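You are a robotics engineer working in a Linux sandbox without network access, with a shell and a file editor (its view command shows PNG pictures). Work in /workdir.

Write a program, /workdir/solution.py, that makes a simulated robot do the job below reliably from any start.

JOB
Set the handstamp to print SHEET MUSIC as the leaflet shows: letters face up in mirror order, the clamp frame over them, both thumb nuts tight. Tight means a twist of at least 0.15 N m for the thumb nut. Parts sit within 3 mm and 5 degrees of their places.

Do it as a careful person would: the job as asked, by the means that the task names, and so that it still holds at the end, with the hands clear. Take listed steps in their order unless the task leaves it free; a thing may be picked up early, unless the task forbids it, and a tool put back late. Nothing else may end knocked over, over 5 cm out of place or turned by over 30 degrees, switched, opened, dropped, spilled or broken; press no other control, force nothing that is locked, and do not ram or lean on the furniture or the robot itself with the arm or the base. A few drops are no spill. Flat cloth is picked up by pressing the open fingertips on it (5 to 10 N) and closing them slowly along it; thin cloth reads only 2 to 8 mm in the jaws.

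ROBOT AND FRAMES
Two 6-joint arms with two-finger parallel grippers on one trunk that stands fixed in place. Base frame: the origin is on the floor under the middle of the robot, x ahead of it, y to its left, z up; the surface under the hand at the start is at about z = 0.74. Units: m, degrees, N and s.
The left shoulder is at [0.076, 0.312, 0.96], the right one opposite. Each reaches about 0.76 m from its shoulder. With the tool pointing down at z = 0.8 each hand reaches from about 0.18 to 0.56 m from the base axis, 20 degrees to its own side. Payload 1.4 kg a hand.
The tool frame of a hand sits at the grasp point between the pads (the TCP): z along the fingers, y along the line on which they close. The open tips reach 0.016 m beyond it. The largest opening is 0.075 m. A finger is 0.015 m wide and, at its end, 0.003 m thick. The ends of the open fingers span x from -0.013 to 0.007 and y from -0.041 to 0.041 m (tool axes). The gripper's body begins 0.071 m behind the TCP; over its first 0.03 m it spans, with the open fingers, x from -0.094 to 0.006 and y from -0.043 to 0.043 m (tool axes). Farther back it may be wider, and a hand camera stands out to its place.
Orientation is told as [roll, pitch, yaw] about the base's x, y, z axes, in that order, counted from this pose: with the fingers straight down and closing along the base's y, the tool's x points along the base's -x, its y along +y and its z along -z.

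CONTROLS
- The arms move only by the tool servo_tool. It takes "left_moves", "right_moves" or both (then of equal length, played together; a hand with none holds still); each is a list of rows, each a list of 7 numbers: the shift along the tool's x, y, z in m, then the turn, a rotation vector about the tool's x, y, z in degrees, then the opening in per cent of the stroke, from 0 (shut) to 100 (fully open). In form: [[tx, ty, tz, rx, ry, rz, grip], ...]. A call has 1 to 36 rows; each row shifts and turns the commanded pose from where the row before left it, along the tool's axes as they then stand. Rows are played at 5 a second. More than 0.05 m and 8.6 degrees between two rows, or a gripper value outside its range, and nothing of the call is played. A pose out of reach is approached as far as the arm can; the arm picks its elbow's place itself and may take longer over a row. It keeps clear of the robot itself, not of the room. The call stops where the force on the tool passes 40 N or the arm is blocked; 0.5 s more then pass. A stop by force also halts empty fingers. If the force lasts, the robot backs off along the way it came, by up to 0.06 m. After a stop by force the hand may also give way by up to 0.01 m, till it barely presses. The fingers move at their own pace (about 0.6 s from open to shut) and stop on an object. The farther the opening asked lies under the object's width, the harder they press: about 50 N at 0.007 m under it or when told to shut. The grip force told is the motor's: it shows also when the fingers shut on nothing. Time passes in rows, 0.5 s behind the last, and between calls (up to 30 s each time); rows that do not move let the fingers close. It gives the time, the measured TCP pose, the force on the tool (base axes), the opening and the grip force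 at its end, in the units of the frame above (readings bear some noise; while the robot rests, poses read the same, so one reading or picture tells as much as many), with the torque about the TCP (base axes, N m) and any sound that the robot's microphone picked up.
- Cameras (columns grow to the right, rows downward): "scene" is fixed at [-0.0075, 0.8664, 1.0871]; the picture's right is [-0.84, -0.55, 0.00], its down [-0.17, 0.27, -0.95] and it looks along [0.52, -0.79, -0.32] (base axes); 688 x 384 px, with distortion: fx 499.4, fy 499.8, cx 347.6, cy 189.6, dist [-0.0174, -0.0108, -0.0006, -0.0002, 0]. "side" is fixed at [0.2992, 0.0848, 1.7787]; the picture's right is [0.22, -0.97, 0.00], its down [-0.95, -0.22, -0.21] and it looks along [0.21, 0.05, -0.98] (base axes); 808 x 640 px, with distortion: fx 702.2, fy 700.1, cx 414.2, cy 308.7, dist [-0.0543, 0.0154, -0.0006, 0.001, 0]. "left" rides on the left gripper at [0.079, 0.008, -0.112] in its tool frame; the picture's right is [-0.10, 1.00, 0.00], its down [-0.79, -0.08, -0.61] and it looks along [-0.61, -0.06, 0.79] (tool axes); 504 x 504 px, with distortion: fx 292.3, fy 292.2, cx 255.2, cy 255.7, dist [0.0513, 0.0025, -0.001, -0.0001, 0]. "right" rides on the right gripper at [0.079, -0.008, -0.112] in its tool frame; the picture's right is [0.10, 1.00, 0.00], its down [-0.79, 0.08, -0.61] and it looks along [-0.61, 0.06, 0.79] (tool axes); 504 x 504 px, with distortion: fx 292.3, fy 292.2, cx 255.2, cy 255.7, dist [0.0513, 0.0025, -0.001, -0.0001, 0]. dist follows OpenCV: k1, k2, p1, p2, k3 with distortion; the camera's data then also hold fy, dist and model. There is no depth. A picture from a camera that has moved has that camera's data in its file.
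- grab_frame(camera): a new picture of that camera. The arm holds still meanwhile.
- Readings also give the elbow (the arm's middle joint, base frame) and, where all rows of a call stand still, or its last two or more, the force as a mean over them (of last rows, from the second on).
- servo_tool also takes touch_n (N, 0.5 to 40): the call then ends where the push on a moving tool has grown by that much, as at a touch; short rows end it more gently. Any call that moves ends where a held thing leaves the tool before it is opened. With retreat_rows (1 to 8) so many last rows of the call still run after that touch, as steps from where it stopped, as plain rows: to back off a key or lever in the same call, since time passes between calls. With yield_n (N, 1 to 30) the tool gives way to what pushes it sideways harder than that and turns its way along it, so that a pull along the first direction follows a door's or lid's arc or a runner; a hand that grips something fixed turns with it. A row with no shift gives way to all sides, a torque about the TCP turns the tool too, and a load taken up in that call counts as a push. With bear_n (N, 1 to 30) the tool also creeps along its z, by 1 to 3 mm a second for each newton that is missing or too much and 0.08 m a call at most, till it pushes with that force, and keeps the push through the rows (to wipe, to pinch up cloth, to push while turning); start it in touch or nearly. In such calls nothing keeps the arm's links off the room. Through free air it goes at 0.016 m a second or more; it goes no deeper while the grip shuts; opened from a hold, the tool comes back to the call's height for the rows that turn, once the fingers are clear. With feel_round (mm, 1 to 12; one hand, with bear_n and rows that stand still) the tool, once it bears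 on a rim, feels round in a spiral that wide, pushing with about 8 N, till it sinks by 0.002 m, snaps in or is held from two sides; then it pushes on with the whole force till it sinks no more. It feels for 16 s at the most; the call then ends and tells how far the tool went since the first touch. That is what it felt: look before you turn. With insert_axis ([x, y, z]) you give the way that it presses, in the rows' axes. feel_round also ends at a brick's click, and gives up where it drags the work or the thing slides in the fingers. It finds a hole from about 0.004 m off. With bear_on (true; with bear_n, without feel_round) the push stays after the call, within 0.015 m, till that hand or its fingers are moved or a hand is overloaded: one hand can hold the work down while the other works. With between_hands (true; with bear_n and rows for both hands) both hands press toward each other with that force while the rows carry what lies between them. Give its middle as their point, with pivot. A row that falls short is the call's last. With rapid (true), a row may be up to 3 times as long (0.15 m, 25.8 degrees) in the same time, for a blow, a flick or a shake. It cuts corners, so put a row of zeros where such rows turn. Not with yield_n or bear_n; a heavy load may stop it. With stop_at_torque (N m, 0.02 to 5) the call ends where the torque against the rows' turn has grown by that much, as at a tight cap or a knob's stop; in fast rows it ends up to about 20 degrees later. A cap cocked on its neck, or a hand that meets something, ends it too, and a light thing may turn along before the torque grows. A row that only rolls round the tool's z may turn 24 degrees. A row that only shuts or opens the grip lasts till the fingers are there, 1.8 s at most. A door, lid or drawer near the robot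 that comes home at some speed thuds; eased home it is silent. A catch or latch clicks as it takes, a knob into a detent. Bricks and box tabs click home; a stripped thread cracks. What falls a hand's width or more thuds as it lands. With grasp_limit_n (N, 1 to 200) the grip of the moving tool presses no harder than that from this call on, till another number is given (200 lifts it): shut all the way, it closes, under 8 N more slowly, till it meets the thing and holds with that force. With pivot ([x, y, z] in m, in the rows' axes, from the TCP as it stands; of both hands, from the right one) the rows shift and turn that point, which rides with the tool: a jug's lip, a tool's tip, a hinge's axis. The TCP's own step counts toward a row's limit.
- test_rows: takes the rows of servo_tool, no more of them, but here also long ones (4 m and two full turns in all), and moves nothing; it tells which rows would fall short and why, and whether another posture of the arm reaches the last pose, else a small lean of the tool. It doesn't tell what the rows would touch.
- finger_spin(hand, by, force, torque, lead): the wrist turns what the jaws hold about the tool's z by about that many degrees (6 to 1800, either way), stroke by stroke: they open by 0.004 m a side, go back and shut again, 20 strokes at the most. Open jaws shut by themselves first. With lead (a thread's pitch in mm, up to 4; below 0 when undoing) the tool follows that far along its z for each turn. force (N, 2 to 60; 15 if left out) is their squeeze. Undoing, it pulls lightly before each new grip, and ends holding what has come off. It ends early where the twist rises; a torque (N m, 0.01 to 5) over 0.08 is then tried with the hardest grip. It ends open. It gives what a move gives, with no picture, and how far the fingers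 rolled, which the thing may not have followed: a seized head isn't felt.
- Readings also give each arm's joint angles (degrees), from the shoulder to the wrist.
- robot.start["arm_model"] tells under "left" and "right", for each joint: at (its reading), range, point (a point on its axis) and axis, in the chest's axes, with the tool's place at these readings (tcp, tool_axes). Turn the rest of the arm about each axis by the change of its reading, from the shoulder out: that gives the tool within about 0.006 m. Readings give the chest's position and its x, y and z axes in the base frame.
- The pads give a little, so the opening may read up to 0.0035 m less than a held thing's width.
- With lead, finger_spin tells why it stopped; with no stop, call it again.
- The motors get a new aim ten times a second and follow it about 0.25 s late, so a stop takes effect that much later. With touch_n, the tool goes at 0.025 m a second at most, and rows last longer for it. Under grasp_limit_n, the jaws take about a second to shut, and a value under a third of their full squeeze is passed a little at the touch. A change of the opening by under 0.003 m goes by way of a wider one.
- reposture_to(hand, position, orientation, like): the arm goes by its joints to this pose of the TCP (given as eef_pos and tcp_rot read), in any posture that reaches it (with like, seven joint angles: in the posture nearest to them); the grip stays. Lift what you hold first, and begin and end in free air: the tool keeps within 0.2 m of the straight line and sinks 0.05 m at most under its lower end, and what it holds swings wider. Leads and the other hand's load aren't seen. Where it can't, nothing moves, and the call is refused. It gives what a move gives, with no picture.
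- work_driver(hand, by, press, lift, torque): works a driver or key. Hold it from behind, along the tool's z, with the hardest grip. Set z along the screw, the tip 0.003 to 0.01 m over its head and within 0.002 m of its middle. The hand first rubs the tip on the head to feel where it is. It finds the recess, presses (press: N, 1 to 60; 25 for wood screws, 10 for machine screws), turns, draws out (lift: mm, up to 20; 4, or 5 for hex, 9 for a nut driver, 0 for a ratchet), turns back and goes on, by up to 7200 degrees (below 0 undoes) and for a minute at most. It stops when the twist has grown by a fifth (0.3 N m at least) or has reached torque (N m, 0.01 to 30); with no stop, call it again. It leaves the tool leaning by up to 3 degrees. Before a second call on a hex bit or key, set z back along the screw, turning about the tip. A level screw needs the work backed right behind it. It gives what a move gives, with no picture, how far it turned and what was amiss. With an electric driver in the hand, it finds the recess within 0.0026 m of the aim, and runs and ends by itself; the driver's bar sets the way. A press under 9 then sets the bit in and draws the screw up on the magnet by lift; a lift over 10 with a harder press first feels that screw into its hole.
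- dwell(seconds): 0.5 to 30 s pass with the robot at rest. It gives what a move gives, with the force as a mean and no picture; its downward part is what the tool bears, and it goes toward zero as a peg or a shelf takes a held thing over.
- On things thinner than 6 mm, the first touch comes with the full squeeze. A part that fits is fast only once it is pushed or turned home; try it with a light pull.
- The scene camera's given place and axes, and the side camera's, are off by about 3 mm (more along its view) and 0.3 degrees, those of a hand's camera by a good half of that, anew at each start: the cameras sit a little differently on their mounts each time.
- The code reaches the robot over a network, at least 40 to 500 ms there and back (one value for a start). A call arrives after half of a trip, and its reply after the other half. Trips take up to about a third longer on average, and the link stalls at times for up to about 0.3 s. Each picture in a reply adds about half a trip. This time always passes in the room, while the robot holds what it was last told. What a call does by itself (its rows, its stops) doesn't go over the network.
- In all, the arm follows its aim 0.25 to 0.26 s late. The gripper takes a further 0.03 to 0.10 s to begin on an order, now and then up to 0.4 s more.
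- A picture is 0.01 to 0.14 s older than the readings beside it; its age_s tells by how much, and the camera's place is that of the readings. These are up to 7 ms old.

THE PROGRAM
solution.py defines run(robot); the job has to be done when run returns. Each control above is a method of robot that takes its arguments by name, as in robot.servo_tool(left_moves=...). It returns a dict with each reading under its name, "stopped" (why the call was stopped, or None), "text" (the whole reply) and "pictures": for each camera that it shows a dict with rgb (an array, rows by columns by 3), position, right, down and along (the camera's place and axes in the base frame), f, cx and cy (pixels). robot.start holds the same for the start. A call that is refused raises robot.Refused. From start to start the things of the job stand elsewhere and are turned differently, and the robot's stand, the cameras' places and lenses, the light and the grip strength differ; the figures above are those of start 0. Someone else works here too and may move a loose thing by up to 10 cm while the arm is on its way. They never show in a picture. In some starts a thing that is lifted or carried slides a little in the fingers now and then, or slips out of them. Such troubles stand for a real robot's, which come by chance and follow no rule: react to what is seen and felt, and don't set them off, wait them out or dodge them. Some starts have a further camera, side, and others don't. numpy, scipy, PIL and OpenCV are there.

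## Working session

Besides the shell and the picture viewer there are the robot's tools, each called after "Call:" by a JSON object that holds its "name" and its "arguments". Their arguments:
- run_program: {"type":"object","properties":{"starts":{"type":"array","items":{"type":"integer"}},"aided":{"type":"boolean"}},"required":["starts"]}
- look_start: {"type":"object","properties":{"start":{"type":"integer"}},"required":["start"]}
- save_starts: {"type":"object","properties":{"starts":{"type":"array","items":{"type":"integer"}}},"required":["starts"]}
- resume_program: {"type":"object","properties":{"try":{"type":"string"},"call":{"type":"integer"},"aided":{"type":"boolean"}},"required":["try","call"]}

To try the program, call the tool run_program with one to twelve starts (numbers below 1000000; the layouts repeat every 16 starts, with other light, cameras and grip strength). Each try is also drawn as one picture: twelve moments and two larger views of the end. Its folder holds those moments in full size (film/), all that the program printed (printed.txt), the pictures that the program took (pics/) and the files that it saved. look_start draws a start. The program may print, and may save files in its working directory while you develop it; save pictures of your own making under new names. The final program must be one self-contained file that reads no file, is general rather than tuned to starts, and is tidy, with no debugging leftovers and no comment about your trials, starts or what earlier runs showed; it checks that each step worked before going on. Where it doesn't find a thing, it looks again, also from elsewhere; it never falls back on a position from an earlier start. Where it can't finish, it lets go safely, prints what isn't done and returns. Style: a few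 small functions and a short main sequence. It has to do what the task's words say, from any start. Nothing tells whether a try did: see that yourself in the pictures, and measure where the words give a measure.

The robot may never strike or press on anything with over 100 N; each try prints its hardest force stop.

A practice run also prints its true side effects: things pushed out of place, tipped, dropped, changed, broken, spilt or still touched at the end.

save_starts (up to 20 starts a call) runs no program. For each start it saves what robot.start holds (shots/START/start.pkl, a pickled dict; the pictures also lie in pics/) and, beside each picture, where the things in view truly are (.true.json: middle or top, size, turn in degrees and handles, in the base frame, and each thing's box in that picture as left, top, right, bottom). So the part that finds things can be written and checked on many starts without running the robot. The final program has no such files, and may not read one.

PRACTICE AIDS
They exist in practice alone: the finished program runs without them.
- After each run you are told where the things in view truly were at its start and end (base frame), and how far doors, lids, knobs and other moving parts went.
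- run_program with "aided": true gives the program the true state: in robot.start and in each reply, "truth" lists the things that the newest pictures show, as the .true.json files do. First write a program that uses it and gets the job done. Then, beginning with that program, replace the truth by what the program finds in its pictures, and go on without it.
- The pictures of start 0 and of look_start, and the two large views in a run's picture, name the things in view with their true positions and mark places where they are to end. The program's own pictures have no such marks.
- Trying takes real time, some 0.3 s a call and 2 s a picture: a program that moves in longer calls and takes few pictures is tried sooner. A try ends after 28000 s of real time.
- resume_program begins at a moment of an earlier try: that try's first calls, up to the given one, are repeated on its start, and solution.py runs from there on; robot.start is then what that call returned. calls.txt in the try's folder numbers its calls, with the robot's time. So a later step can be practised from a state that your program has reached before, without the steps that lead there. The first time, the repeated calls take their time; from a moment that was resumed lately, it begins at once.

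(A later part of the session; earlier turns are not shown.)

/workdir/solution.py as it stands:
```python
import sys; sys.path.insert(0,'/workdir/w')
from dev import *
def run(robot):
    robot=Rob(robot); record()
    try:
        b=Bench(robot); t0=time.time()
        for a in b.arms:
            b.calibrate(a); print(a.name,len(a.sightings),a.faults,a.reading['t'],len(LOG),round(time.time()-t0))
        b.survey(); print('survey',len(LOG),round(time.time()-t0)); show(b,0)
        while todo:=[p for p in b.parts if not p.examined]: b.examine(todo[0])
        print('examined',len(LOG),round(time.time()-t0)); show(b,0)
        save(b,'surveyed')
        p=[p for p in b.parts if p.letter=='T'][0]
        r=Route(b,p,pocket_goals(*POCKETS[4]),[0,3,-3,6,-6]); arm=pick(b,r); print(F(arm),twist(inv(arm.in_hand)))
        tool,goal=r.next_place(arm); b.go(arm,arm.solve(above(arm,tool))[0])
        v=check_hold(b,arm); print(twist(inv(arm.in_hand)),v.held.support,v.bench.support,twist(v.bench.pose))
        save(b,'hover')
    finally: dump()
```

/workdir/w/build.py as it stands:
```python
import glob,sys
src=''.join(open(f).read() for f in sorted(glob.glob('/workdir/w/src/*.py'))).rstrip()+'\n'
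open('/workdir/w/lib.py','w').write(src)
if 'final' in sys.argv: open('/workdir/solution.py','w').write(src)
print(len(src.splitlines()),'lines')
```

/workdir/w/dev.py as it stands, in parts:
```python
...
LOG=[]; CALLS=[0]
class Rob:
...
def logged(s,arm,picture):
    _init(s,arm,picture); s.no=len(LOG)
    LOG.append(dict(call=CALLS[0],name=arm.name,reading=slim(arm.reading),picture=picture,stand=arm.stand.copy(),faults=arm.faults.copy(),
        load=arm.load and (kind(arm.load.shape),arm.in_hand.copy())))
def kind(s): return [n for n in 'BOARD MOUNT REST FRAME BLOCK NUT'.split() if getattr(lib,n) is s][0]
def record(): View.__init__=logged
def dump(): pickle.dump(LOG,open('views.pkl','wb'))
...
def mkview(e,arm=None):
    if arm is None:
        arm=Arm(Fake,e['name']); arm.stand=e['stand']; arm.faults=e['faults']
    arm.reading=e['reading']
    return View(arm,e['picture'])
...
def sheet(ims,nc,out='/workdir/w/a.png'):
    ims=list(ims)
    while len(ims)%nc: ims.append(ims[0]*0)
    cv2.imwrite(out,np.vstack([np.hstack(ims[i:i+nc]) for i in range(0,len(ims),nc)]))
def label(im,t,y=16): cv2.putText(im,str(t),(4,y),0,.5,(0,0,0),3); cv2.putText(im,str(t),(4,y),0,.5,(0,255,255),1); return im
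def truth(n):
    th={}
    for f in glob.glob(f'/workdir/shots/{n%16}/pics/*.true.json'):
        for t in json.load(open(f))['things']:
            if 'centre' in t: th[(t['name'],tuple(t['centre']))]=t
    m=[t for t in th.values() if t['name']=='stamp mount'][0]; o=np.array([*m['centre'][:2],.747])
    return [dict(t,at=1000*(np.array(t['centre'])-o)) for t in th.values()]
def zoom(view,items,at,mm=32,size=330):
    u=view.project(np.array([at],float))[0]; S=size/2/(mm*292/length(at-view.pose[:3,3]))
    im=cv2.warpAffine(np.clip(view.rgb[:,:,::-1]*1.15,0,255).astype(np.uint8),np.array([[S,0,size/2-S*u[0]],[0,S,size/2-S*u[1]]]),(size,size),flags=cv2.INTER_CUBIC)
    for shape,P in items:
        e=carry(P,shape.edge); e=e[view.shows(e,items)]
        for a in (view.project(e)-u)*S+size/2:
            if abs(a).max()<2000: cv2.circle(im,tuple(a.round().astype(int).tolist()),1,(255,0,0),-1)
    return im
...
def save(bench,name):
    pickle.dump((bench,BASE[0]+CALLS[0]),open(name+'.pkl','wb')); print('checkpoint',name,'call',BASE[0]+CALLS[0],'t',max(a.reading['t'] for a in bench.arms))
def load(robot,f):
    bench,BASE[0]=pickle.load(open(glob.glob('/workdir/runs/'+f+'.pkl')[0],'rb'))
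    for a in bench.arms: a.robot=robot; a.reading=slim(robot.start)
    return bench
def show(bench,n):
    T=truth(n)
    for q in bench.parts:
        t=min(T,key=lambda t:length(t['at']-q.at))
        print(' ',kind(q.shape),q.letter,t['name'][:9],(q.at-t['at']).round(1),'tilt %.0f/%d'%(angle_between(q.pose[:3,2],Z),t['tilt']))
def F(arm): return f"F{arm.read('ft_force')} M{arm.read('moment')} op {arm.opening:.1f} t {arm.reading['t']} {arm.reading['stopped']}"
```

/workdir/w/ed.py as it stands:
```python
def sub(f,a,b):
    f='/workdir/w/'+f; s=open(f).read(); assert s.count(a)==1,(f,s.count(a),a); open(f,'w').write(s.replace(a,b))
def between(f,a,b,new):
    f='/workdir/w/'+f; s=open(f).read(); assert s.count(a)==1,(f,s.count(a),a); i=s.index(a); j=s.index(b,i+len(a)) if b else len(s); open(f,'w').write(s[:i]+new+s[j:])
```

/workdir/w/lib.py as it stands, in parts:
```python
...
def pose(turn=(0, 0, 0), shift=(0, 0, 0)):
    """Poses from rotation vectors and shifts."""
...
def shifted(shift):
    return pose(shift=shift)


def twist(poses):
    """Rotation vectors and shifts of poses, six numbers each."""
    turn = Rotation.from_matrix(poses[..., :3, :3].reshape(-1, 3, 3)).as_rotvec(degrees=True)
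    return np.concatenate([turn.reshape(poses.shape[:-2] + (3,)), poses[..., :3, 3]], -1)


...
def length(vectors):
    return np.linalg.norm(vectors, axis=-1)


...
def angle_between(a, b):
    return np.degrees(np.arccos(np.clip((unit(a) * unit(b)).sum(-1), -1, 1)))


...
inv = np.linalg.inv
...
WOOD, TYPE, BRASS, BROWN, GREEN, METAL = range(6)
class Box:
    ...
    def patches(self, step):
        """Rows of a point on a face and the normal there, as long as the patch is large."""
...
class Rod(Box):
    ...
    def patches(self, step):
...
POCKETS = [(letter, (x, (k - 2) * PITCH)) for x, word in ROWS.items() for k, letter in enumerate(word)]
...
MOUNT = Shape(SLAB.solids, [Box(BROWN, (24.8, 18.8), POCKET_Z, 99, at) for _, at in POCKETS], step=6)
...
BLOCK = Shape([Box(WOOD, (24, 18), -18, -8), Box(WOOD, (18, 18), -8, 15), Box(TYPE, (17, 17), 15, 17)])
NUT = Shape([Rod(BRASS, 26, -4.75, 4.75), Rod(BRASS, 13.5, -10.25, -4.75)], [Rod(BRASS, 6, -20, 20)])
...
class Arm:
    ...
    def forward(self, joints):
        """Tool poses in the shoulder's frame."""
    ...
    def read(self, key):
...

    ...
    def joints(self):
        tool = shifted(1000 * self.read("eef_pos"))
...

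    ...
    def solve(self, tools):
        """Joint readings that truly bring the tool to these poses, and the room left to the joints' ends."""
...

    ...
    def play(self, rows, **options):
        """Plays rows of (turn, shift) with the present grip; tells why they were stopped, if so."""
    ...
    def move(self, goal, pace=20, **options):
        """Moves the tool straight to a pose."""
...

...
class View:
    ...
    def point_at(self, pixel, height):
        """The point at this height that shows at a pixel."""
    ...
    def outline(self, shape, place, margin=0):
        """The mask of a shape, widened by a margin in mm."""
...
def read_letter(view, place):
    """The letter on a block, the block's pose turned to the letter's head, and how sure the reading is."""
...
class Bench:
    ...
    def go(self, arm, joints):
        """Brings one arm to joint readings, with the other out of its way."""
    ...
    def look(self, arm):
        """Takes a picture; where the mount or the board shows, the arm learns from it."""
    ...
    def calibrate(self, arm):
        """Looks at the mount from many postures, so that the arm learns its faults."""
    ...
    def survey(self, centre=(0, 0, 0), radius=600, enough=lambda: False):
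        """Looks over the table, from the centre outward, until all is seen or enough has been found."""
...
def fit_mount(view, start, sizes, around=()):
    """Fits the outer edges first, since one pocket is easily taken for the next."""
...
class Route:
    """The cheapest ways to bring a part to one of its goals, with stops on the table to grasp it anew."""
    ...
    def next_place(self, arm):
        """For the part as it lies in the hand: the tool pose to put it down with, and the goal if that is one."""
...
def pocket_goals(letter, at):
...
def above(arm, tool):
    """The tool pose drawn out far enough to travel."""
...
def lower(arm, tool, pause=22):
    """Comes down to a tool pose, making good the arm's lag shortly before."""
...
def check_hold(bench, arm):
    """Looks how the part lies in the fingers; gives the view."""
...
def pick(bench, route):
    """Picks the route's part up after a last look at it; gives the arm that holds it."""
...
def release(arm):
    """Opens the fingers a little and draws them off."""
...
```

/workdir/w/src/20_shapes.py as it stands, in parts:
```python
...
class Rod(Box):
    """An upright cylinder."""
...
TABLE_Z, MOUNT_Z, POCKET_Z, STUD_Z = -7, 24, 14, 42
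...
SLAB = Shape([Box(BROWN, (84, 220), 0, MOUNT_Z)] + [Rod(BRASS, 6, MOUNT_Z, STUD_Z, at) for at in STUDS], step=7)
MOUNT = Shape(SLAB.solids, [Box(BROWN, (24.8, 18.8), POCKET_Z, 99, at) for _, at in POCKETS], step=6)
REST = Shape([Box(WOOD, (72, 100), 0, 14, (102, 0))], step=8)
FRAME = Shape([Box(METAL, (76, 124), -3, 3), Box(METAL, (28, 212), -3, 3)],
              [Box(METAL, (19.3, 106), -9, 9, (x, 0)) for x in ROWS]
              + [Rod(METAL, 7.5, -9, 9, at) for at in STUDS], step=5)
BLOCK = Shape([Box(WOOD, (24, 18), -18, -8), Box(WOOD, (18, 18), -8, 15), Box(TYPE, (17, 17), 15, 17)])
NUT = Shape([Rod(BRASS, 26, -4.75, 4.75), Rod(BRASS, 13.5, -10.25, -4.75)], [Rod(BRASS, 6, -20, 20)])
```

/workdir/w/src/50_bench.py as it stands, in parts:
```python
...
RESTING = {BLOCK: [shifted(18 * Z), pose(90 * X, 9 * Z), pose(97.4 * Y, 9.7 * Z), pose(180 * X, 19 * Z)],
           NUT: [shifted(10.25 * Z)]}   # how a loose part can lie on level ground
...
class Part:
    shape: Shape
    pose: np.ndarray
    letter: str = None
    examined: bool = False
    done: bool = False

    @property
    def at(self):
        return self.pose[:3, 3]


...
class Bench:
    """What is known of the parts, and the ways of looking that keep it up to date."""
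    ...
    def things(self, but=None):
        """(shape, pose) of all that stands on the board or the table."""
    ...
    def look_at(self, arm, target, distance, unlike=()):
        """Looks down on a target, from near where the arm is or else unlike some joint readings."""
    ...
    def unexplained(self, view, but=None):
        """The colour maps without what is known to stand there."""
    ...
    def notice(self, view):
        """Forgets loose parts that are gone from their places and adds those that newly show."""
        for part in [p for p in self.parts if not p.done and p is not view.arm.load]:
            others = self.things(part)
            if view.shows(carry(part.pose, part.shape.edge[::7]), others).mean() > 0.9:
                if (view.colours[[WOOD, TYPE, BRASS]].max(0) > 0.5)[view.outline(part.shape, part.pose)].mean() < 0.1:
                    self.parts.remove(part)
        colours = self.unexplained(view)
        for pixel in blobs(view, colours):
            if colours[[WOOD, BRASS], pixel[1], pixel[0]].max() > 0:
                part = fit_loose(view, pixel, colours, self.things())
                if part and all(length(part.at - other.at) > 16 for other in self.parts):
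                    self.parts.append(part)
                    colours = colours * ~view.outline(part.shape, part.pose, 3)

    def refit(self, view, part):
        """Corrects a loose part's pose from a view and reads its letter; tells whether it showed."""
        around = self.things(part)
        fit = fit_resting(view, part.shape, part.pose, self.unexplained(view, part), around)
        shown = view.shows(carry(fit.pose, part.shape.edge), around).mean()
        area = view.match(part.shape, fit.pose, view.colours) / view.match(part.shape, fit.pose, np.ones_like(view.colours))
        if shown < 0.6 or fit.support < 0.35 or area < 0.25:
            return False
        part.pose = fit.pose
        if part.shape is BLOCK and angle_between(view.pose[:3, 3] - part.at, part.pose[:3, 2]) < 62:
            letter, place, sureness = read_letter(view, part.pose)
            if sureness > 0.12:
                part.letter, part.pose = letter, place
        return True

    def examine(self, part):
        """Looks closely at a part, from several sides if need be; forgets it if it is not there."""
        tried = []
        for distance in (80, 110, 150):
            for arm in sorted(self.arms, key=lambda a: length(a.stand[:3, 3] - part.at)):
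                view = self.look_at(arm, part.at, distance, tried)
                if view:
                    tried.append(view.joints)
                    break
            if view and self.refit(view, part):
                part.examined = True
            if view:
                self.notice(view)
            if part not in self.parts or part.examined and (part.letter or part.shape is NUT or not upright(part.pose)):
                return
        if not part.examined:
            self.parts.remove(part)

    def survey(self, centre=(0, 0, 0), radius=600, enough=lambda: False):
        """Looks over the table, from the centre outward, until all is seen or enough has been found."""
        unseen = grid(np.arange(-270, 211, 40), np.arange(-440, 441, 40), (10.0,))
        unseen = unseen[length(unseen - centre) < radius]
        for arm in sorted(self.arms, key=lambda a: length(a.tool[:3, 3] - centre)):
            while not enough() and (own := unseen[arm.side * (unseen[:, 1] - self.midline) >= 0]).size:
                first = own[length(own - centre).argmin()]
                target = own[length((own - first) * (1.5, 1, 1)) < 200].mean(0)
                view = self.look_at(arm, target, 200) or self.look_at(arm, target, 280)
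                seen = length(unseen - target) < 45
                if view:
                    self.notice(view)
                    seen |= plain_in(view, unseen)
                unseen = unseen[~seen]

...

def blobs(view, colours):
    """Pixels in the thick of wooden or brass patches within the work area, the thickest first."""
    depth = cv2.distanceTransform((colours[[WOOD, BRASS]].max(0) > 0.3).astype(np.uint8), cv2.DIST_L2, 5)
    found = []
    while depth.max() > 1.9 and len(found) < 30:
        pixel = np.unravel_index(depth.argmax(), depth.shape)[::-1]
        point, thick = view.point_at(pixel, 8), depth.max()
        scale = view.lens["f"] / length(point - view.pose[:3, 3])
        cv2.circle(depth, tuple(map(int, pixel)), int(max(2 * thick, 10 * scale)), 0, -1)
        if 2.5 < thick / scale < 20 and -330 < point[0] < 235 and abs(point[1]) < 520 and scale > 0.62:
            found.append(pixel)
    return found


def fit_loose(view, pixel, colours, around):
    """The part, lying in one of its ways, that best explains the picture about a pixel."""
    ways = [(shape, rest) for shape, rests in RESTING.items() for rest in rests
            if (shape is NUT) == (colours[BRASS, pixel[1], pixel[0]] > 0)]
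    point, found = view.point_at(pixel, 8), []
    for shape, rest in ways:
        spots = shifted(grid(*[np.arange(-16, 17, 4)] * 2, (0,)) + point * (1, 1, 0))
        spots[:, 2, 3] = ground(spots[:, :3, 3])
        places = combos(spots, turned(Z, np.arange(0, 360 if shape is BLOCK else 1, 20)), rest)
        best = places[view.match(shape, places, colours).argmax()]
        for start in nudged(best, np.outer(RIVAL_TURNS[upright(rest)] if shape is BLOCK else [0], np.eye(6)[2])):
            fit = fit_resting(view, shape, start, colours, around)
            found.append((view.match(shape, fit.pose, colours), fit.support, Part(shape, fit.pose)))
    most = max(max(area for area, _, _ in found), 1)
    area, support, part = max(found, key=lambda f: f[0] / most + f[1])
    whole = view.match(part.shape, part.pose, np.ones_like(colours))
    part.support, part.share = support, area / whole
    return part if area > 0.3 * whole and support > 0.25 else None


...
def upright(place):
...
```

View /workdir/w/a.png

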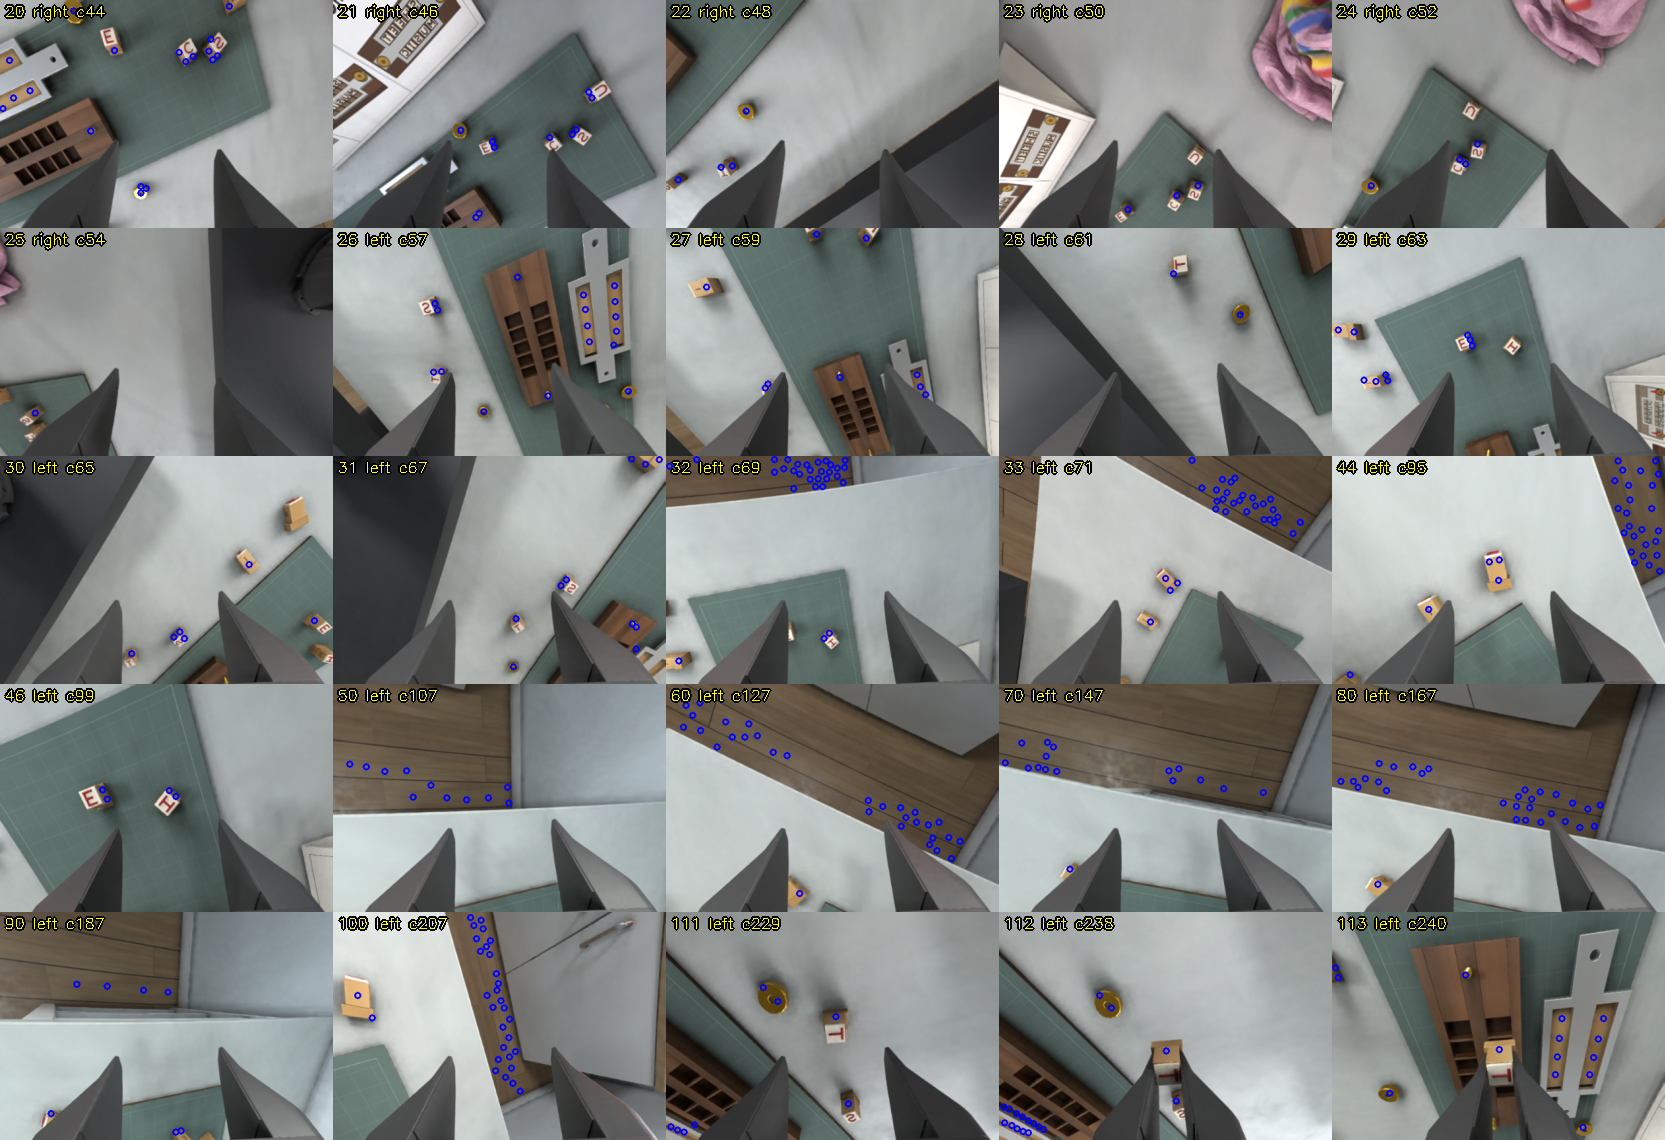

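```bash
cd /workdir/w; python3 - <<'E'
from ed import *
between('src/50_bench.py','        colours = self.unexplained(view)\n        for pixel','    def refit','''        colours = self.unexplained(view)
        for patch in patches(view, colours):
            for _ in range(4):
                part = fit_loose(view, patch, colours, self.things())
                if part is None or any(length(part.at - other.at) < 16 for other in self.parts):
                    break
                self.parts.append(part)
                identify(view, part)
                rest = ~view.outline(part.shape, part.pose, 3)
                colours, patch = colours * rest, patch & rest

''')
between('src/50_bench.py','''        if part.shape is BLOCK and angle_between(view''','        return True','''        identify(view, part)
''')
between('src/50_bench.py','    def examine(','    def survey','''    def examine(self, part):
        """Looks closely at a block, from several sides if need be, to read it; forgets it if it is not there."""
        tried, found = [], False
        for distance in (80, 110, 150):
            for arm in sorted(self.arms, key=lambda a: length(a.stand[:3, 3] - part.at)):
                if view := self.look_at(arm, part.at, distance, tried):
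                    tried.append(view.joints)
                    found |= self.refit(view, part)
                    self.notice(view)
                    break
            if part not in self.parts or found and (part.letter or not upright(part.pose)):
                return
        if not found:
            self.parts.remove(part)

''')
sub('src/50_bench.py','    examined: bool = False\n','')
between('src/50_bench.py','def blobs(','    for shape, rest in ways','''def patches(view, colours):
    """Masks of the small warm-coloured patches that stand free in the picture."""
    warm = (colours[[WOOD, TYPE, BRASS, BROWN]].max(0) > 0.3).astype(np.uint8)
    count, labels, stats, middles = cv2.connectedComponentsWithStats(cv2.morphologyEx(warm, cv2.MORPH_CLOSE, np.ones((5, 5))))
    rim = cv2.erode(view.clear, np.ones((5, 5)), borderValue=0) == 0
    for k in np.nonzero(stats[1:, 4] > 40)[0] + 1:
        point = view.point_at(middles[k], 8)
        distance, patch = length(point - view.pose[:3, 3]), labels == k
        small = stats[k, 2:4].max() * distance / view.lens["f"] < 150
        if small and rim[patch].sum() < np.sqrt(stats[k, 4]) and distance < 460 and point[0] < 235 and abs(point[1]) < 560:
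            yield patch


def identify(view, part):
    if part.shape is BLOCK and angle_between(view.pose[:3, 3] - part.at, part.pose[:3, 2]) < 62:
        letter, place, sureness = read_letter(view, part.pose)
        if sureness > 0.12:
            part.letter, part.pose = letter, place


def fit_loose(view, patch, colours, around):
    """The part, lying in one of its ways, that best explains the thick of a patch."""
    depth = cv2.distanceTransform(patch.astype(np.uint8), cv2.DIST_L2, 5)
    pixel = np.unravel_index(depth.argmax(), depth.shape)[::-1]
    point, found = view.point_at(pixel, 8), []
    if depth.max() * length(point - view.pose[:3, 3]) < 3.5 * view.lens["f"]:
        return None
    core = depth > 0.4 * depth.max()
    brass = (colours[BRASS][core] > 0).mean()
    ways = [(shape, rest) for shape, rests in RESTING.items() for rest in rests if (brass > 0.15 if shape is NUT else brass < 0.6)]
''')
sub('src/50_bench.py',"    part.support, part.share = support, area / whole\n","")
sub('src/50_bench.py',"area > 0.3 * whole and support > 0.25","area > 0.25 * whole and support > 0.3")
E
python3 build.py; cat > t24.py <<'E'
from dev import *
n=int(sys.argv[2]); L=pickle.load(open(glob.glob(f'/workdir/runs/{sys.argv[1]}*/views.pkl')[0],'rb')); T=truth(n)
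b=Bench(type('R',(),{'start':{'chest position':[0,0,.96]}}))
for i in eval(sys.argv[3]):
    v=mkview(L[i]); b.parts=[]; t0=time.time(); b.notice(v); o=[]
    for q in b.parts:
        t=min(T,key=lambda t:length(t['at']-q.at)); d=length(q.at-t['at']); tilt=angle_between(q.pose[:3,2],Z)
        o.append(f"{t['name'][7] if 'letter' in t['name'] else 'nut'}={q.letter or kind(q.shape)[0].lower()}"+(f'(off {d:.0f})' if d>7 else '')+(f'(tilt {tilt:.0f}/{t["tilt"]})' if abs(tilt-t['tilt'])>5 else ''))
    print(i,' '.join(o),f'[{time.time()-t0:.0f}s]',end=' | ')
E
sed -i "s/arm=Arm(Fake,e\['name'\]); arm.stand=e\['stand'\]; arm.faults=e\['faults'\]/arm=Arm(Fake,e['name']); arm.stand=e['stand']; arm.faults=e['faults']; arm.camera_shifts=e.get('shifts',[])/; s/faults=arm.faults.copy(),/faults=arm.faults.copy(),shifts=list(arm.camera_shifts),/" dev.py
OMP_NUM_THREADS=1 python3 t24.py 009 0 "list(range(20,48))+[50,60,70,80,90,100]"
```

```text
1089 lines
20 e=E s=S c=C [3s] | 21 u=U nut=n(tilt 44/0) s=S e=E [3s] | 22 nut=n t=T [1s] | 23 s=S c=C e=E [4s] | 24 s=S [1s] | 25  [0s] | 26 s=S nut=n(tilt 8/0) nut=n [1s] | 27 i=b [1s] | 28 t=T nut=n [1s] | 29 e=E h=H i=b [3s] | 30 m=b i=b e=E s=S [4s] | 31 s=S t=T nut=n(off 7) [2s] | 32 h=H [1s] | 33 m=b i=b [3s] | 34 e=E nut=n u=b(off 29) [2s] | 35 nut=n(tilt 19/0) s=S c=C e=E [4s] | 36 u=U s=S c=C [4s] | 37 u=U s=S c=C e=E [5s] | 38 s=S c=C [3s] | 39 s=S c=C u=U e=E nut=n(off 13) [4s] | 40 t=T nut=n(off 29) [1s] | 41 t=T t=n(off 57) [1s] | 42 s=S [1s] | 43 m=b i=b [2s] | 44 m=b [1s] | 45 e=E [1s] | 46 e=E h=H [2s] | 47  [0s] | 50  [0s] | 60  [0s] | 70  [0s] | 80  [0s] | 90  [0s] | 100 m=b [1s] | 
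```

```bash
cd /workdir/w; cat >> dev.py <<'E'
def prepare(robot,n):
    b=Bench(robot); t0=time.time()
    for a in b.arms:
        b.calibrate(a); print(a.name,len(a.sightings),a.faults[:6],a.stand[:3,3]+a.faults[15:],a.reading['t'],len(LOG),round(time.time()-t0))
    b.survey(); print('survey',len(LOG),round(time.time()-t0))
    for p in list(b.parts):
        if p.shape is BLOCK and upright(p.pose) and not p.letter and p in b.parts: b.examine(p)
    print('examined',len(LOG),round(time.time()-t0)); show(b,n)
    save(b,'surveyed'); return b
def err(b,arm,goal,tag=''):
    v=check_hold(b,arm); e=twist(inv(v.bench.pose@goal)@v.held.pose)
    print(tag,'err',e,'hand',twist(inv(arm.in_hand))[3:],'sup %.2f %.2f'%(v.held.support,v.bench.support),F(arm)); return v
E
cat > ../solution.py <<'E'
import sys; sys.path.insert(0,'/workdir/w')
from dev import *
def run(robot):
    robot=Rob(robot); record()
    try:
        b=prepare(robot,0)
        p=[p for p in b.parts if p.letter=='T'][0]
        r=Route(b,p,pocket_goals(*POCKETS[4]),[0,3,-3,6,-6]); arm=pick(b,r); print(F(arm),twist(inv(arm.in_hand)))
        tool,goal=r.next_place(arm); b.go(arm,arm.solve(above(arm,tool))[0])
        v=err(b,arm,goal,'hover'); save(b,'hover')
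        for h in (18,13,13,13,13):
            arm.move(v.bench.pose@shifted(h*Z)@goal@inv(arm.in_hand),8); v=err(b,arm,goal,h)
        save(b,'aligned')
        for k in range(8):
            arm.move(shifted(-2*Z)@arm.tool); v=err(b,arm,goal,'down')
        release(arm); v=b.look(arm)
    finally: dump()
E
```

```text
(no output)
```

Call:
{"name": "run_program", "arguments": {"starts": [0]}}

```text
start 0: the program ran to its end; ended at 220 s after 123 calls; force stops 0; side effects: none; picture: runs/010_start0/film.png
truly, at the start (base frame, m): letter s block middle [0.512, -0.151, 0.765], turned 113.0 degrees; letter h block middle [0.585, 0.402, 0.765], turned 119.0 degrees; letter e block middle [0.575, -0.025, 0.765], turned 79.0 degrees; letter e block middle [0.519, 0.431, 0.765], turned -180.0 degrees; letter t block middle [0.31, 0.15, 0.758], turned 62.0 degrees; letter m block middle [0.348, 0.508, 0.749], turned 7.0 degrees; letter u block middle [0.552, -0.196, 0.765], turned 3.0 degrees; letter s block middle [0.353, 0.251, 0.758], turned 176.0 degrees; letter i block middle [0.346, 0.425, 0.751], turned 83.0 degrees; letter c block middle [0.523, -0.113, 0.765], turned 100.0 degrees; clamp frame middle [0.587, 0.15, 0.764], turned -90.0 degrees; thumb nut middle [0.354, 0.047, 0.747], turned -29.0 degrees; thumb nut middle [0.623, 0.004, 0.754], turned 38.0 degrees; stamp mount middle [0.485, 0.15, 0.768], turned -90.0 degrees; stamp project board middle [0.515, 0.15, 0.743], turned -90.0 degrees
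truly, at the end (base frame, m): letter s block middle [0.512, -0.151, 0.765], turned 113.0 degrees; letter h block middle [0.585, 0.402, 0.765], turned 119.0 degrees; letter e block middle [0.575, -0.025, 0.765], turned 79.0 degrees; letter e block middle [0.519, 0.431, 0.765], turned -180.0 degrees; letter t block middle [0.502, 0.209, 0.78], turned -104.0 degrees; letter m block middle [0.348, 0.508, 0.749], turned 7.0 degrees; letter u block middle [0.552, -0.196, 0.765], turned 3.0 degrees; letter s block middle [0.353, 0.251, 0.758], turned 176.0 degrees; letter i block middle [0.346, 0.425, 0.751], turned 83.0 degrees; letter c block middle [0.523, -0.113, 0.765], turned 100.0 degrees; clamp frame middle [0.587, 0.15, 0.764], turned -90.0 degrees; thumb nut middle [0.354, 0.047, 0.747], turned -29.0 degrees; thumb nut middle [0.623, 0.004, 0.754], turned 38.0 degrees; stamp mount middle [0.485, 0.15, 0.768], turned -90.0 degrees; stamp project board middle [0.515, 0.15, 0.743], turned -90.0 degrees; frame rest middle [0.587, 0.15, 0.754], turned -90.0 degrees
truly, parts that move: closet door slides from 0 (shut) to 880 (open) mm: 880 at the start, 880 to 880 on the way, 880 at the end
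6 -1.6 -1. ] tilt 0/0
  BLOCK S letter s  [-0.3  1.2 -0.6] tilt 0/0
  BLOCK E letter e  [ 0.1  2.5 -2.5] tilt 0/0
  BLOCK H letter h  [ 1.2  1.9 -1.7] tilt 0/0
  BLOCK None letter m  [-1.5  1.6 -0.4] tilt 90/90
  BLOCK None letter i  [-1.9  0.7 -0.9] tilt 98/97
checkpoint surveyed call 83 t 183.5
F[-0.7 -0.1 -3. ] M[-0.05 -0.07  0.02] op 17.0 t 194.6 None [-126.73 -127.51    0.96    0.17    1.3    13.42]
hover err [ 0.81  0.01  0.55  1.35 -0.59 49.72] hand [ 0.11  1.88 13.88] sup 0.88 0.69 F[ 1.3 -0.8 -0.2] M[-0.01  0.02  0.08] op 17.0 t 199.6 None
checkpoint hover call 93 t 199.6
18 err [ 0.07 -0.07  0.03  1.56  1.71 20.2 ] hand [ 0.14  1.88 13.91] sup 0.87 0.76 F[ 2.2 -0.8  1.4] M[ 0.07  0.03 -0.01] op 17.0 t 201.5 None
13 err [ 0.07  0.03  0.13  0.9   1.84 12.5 ] hand [ 0.08  1.91 13.89] sup 0.87 0.74 F[-6.1  2.2  0.4] M[0.02 0.01 0.  ] op 17.0 t 202.7 None
13 err [-0.    0.45  0.05  0.5   1.78 11.73] hand [-0.06  1.87 13.87] sup 0.87 0.73 F[0.5 0.9 0.5] M[ 0.03  0.01 -0.01] op 17.0 t 203.9 None
13 err [-0.07  0.54 -0.24 -1.9   0.66  8.14] hand [-0.11  1.83 13.83] sup 0.85 0.77 F[ 4.6 -1.5 -0.1] M[0.02 0.02 0.01] op 17.0 t 205.1 None
13 err [-0.08  0.08 -0.22 -1.53 -0.96 11.16] hand [-0.05  1.7  13.69] sup 0.86 0.73 F[ 9.1 -2.3 -1. ] M[-0.04  0.06 -0.06] op 17.0 t 206.2 None
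checkpoint aligned call 103 t 206.2
down err [-0.06 -0.23 -0.07 -1.32 -1.15 10.95] hand [ 0.06  1.72 13.72] sup 0.87 0.74 F[ 1.2 -1.1 -0.3] M[-0.01  0.04 -0.03] op 17.0 t 207.5 None
down err [-0.06 -0.28 -0.07 -0.4  -1.57 10.82] hand [ 0.02  1.84 13.9 ] sup 0.86 0.74 F[ 0.5  0.9 -0.8] M[-0.01  0.03  0.  ] op 17.0 t 208.6 None
down err [-0.14 -0.72 -0.01  0.41 -1.83 10.3 ] hand [ 0.06  1.75 13.79] sup 0.86 0.76 F[ 0.3 -0.1  0. ] M[-0.05  0.01  0.01] op 17.0 t 209.8 None
down err [-0.18 -0.81 -0.04  0.97 -2.09 10.19] hand [ 0.04  1.76 13.81] sup 0.85 0.73 F[ 0.7 -0.7  1.2] M[-0.03  0.04 -0.03] op 17.0 t 211.1 None
down err [-0.34 -1.1  -0.03  2.3  -3.14  9.58] hand [ 0.02  1.73 13.77] sup 0.86 0.70 F[-0.4  1.1  1.1] M[-0.02  0.05  0.  ] op 17.0 t 212.3 None
down err [-0.35 -1.03 -0.11  2.26 -3.11  8.2 ] hand [ 0.01  1.68 13.7 ] sup 0.86 0.71 F[ 0.7 -0.7  1. ] M[0.   0.02 0.01] op 17.0 t 213.5 None
down err [-0.32 -0.98 -0.19  2.57 -3.24  7.93] hand [-0.01  1.65 13.66] sup 0.87 0.75 F[ 0.3 -0.7  2. ] M[-0.03  0.06 -0.05] op 17.0 t 214.7 None
down err [-0.27 -1.   -0.16  2.61 -3.2   7.92] hand [-0.03  1.64 13.64] sup 0.87 0.73 F[-6.7  2.6  2.5] M[-0.03  0.    0.  ] op 17.0 t 215.9 None
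```

```bash
cd /workdir/w; cat > t25.py <<'E'
from dev import *
L=pickle.load(open(glob.glob(f'/workdir/runs/{sys.argv[1]}*/views.pkl')[0],'rb')); ims=[]
for i in eval(sys.argv[2]):
    e=L[i]; v=mkview(e); a=v.arm; items=[]
    f=fit_mount(v,np.eye(4),np.array([.5,.5,.5,3,3,3])); items=[(MOUNT,f.pose)]
    if e['load']: items.append((getattr(lib,e['load'][0]),a.tool@e['load'][1]))
    at=(a.tool@np.array([0,0,25,1]))[:3]
    ims.append(label(zoom(v,items,at,int(sys.argv[3]) if len(sys.argv)>3 else 40,400),f"{i} c{e['call']}")); print(i,a.read('eef_pos')*1000,a.joints)
sheet(ims,4)
E
OMP_NUM_THREADS=1 python3 t25.py 010 "[-14,-12,-11,-10,-9,-5,-2,-1]"; head -c 600 ../runs/010_start0/printed.txt; tail -5 ../runs/010_start0/calls.txt | cut -c1-300
```

```text
-14 [503.8 198.6 812. ] [ 16.86  51.09  69.14  59.06  86.84 -68.43]
-12 [502.  196.9 803.7] [ 17.12  51.51  70.34  57.53  86.81 -68.28]
-11 [499.8 195.5 800.6] [ 17.32  51.36  71.34  56.74  86.67 -68.38]
-10 [500.2 194.2 803.7] [ 17.5   51.01  71.26  56.88  86.79 -68.19]
-9 [500.5 194.2 803.4] [ 17.45  51.06  71.22  56.84  86.69 -68.23]
-5 [503.7 192.4 801.2] [ 17.57  51.12  71.59  55.45  86.75 -68.16]
-2 [504.1 192.3 799.3] [ 17.61  51.34  71.66  55.1   86.88 -68.02]
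-1 [499.8 194.3 823.7] [ 17.53  49.22  69.8   59.94  86.86 -68.05]
left 10 [-0.    0.11  0.78 -0.16  1.63 -3.86] [-423.13  146.09  215.01] 53.0 10 53
right 10 [-0.    0.07  0.06 -3.78 -1.97 -3.61] [-443.07 -447.81  214.38] 106.9 20 104
survey 40 188
examined 40 188
  NUT None thumb nut [-0.5 -0.1  2.3] tilt 13/0
  BLOCK E letter e  [ 0.   0.6 -1.6] tilt 0/0
  BLOCK S letter s  [-0.8 -0.  -0.7] tilt 0/0
  BLOCK U letter u  [-0.8 -0.5 -0.8] tilt 0/0
  NUT None thumb nut [-2.5 -1.4  1.9] tilt 0/0
  BLOCK C letter c  [ 0.5 -0.  -1.8] tilt 0/0
  BLOCK T letter t  [-1.6 -1.6 -1. ] tilt 0/0
  BLOCK S letter s  [-0.3  1.2 -0.6] tilt 0/0
  BLOCK E letter e  [ 0.1  2.5119 216.0 s grab_frame
120 217.3 s servo_tool
121 218.6 s servo_tool
122 219.6 s servo_tool
123 219.7 s grab_frame
```

View /workdir/w/a.png

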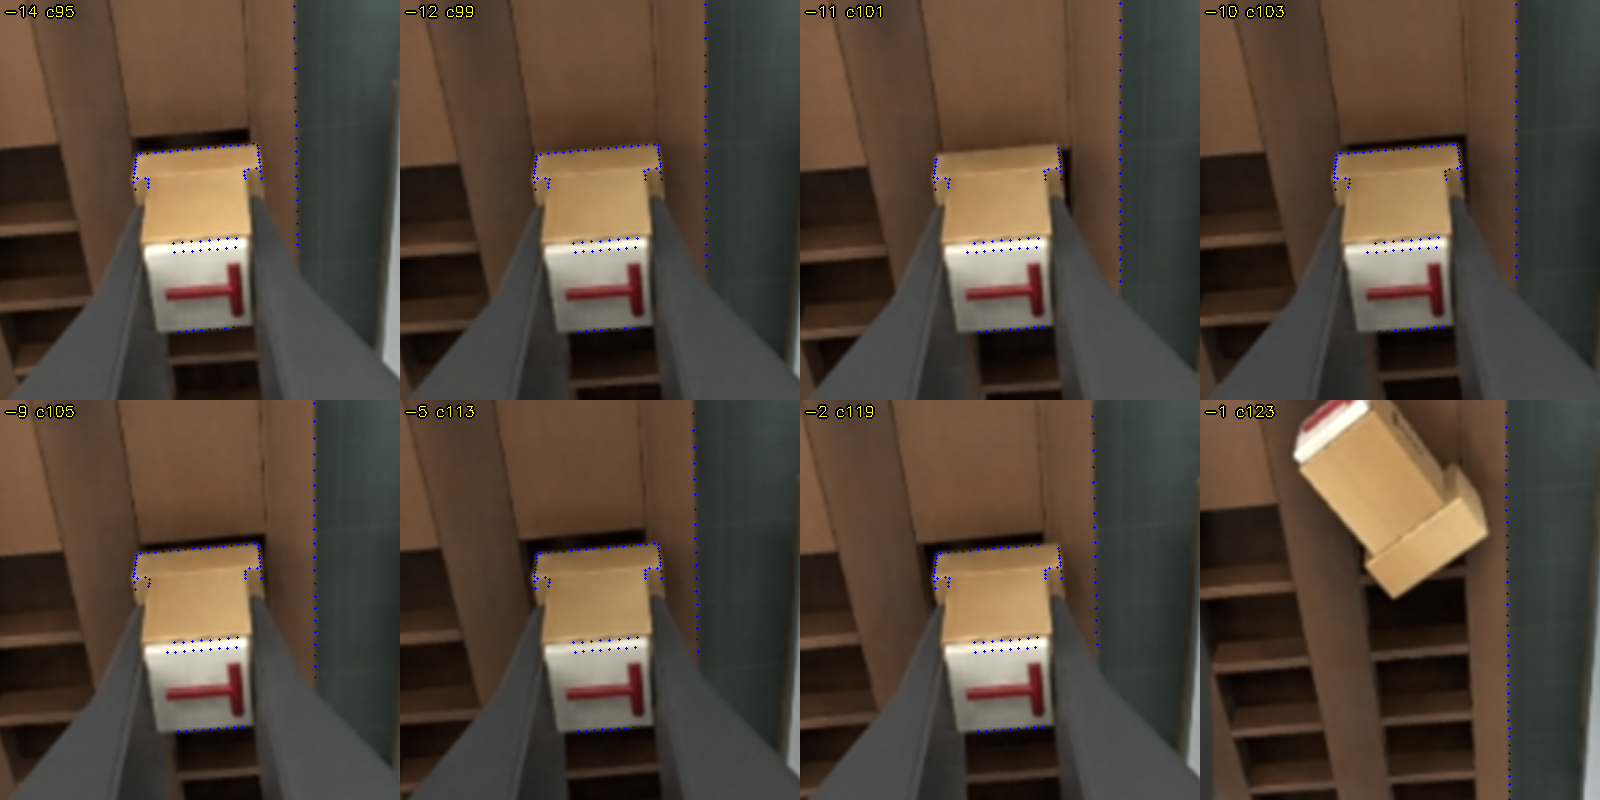

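```bash
cd /workdir/w; python3 - <<'E'
from ed import *
sub('src/20_shapes.py','POCKET_Z, 99, at)','POCKET_Z, MOUNT_Z, at)')
sub('src/20_shapes.py','(19.3, 106), -9, 9,','(19.3, 106), -3, 3,')
sub('src/20_shapes.py','7.5, -9, 9, at','7.5, -3, 3, at')
sub('src/20_shapes.py','Rod(BRASS, 6, -20, 20)','Rod(BRASS, 6, -10.25, 4.75)')
E
python3 build.py
cat > ../solution.py <<'E'
import sys; sys.path.insert(0,'/workdir/w')
from dev import *
def run(robot):
    robot=Rob(robot); record(); D=[]
    b=load(robot,'010_start0/hover'); arm=b.arms[0]
    c=arm.joints.copy()
    def go(ds,tag):
        nonlocal c
        path=c+np.vstack([np.zeros(6),np.cumsum(ds,0)]); T=arm.forward(path); arm.play(twist(inv(T[:-1])@T[1:])); c=path[-1]
        D.append((tag,c.copy(),arm.joints,arm.read('ft_force'),arm.reading['t']))
    s=np.array([1,-1,-1,1,1,1.])
    go([s*.8]*3,'up')
    for k in range(14): go([-s*.12],'fine-')
    for k in range(14): go([s*.12],'fine+')
    for k in range(3):
        go([-s*1.],'big-'); go([s*1.],'big+')
    for k in range(3): go([s*0]*5,'wait')
    for k in range(6):
        amp=np.linspace(.7,0,15); w=np.outer(amp*(-1)**np.arange(15),s); go(np.diff(np.vstack([np.zeros(6),w+s*.1*(-1 if k<3 else 1)]),axis=0),'dither')
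    pickle.dump(D,open('D.pkl','wb'))
E
```

```text
1089 lines
```

Call:
{"name": "resume_program", "arguments": {"try": "runs/010_start0", "call": 93}}

```text
start 0: the program ran to its end; ended at 257 s after 44 calls; force stops 0; side effects: letter sheet is still touched; picture: runs/011_start0/film.png
truly, at the start (base frame, m): letter s block middle [0.512, -0.151, 0.765], turned 113.0 degrees; letter h block middle [0.585, 0.402, 0.765], turned 119.0 degrees; letter e block middle [0.575, -0.025, 0.765], turned 79.0 degrees; letter e block middle [0.519, 0.431, 0.765], turned -180.0 degrees; letter t block middle [0.31, 0.15, 0.758], turned 62.0 degrees; letter m block middle [0.348, 0.508, 0.749], turned 7.0 degrees; letter u block middle [0.552, -0.196, 0.765], turned 3.0 degrees; letter s block middle [0.353, 0.251, 0.758], turned 176.0 degrees; letter i block middle [0.346, 0.425, 0.751], turned 83.0 degrees; letter c block middle [0.523, -0.113, 0.765], turned 100.0 degrees; clamp frame middle [0.587, 0.15, 0.764], turned -90.0 degrees; thumb nut middle [0.354, 0.047, 0.747], turned -29.0 degrees; thumb nut middle [0.623, 0.004, 0.754], turned 38.0 degrees; stamp mount middle [0.485, 0.15, 0.768], turned -90.0 degrees; stamp project board middle [0.515, 0.15, 0.743], turned -90.0 degrees
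truly, at the end (base frame, m): letter s block middle [0.512, -0.151, 0.765], turned 113.0 degrees; letter h block middle [0.585, 0.402, 0.765], turned 119.0 degrees; letter e block middle [0.575, -0.025, 0.765], turned 79.0 degrees; letter e block middle [0.519, 0.431, 0.765], turned -180.0 degrees; letter t block middle [0.509, 0.182, 0.861], turned -90.0 degrees; letter m block middle [0.348, 0.508, 0.749], turned 7.0 degrees; letter u block middle [0.552, -0.196, 0.765], turned 3.0 degrees; letter s block middle [0.353, 0.251, 0.758], turned 176.0 degrees; letter i block middle [0.346, 0.425, 0.751], turned 83.0 degrees; letter c block middle [0.523, -0.113, 0.765], turned 100.0 degrees; clamp frame middle [0.587, 0.15, 0.764], turned -90.0 degrees; thumb nut middle [0.354, 0.047, 0.747], turned -29.0 degrees; thumb nut middle [0.623, 0.004, 0.754], turned 38.0 degrees; stamp mount middle [0.485, 0.15, 0.768], turned -90.0 degrees; stamp project board middle [0.515, 0.15, 0.743], turned -90.0 degrees; frame rest middle [0.587, 0.15, 0.754], turned -90.0 degrees
truly, parts that move: closet door slides from 0 (shut) to 880 (open) mm: 880 at the start, 880 to 880 on the way, 880 at the end
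```

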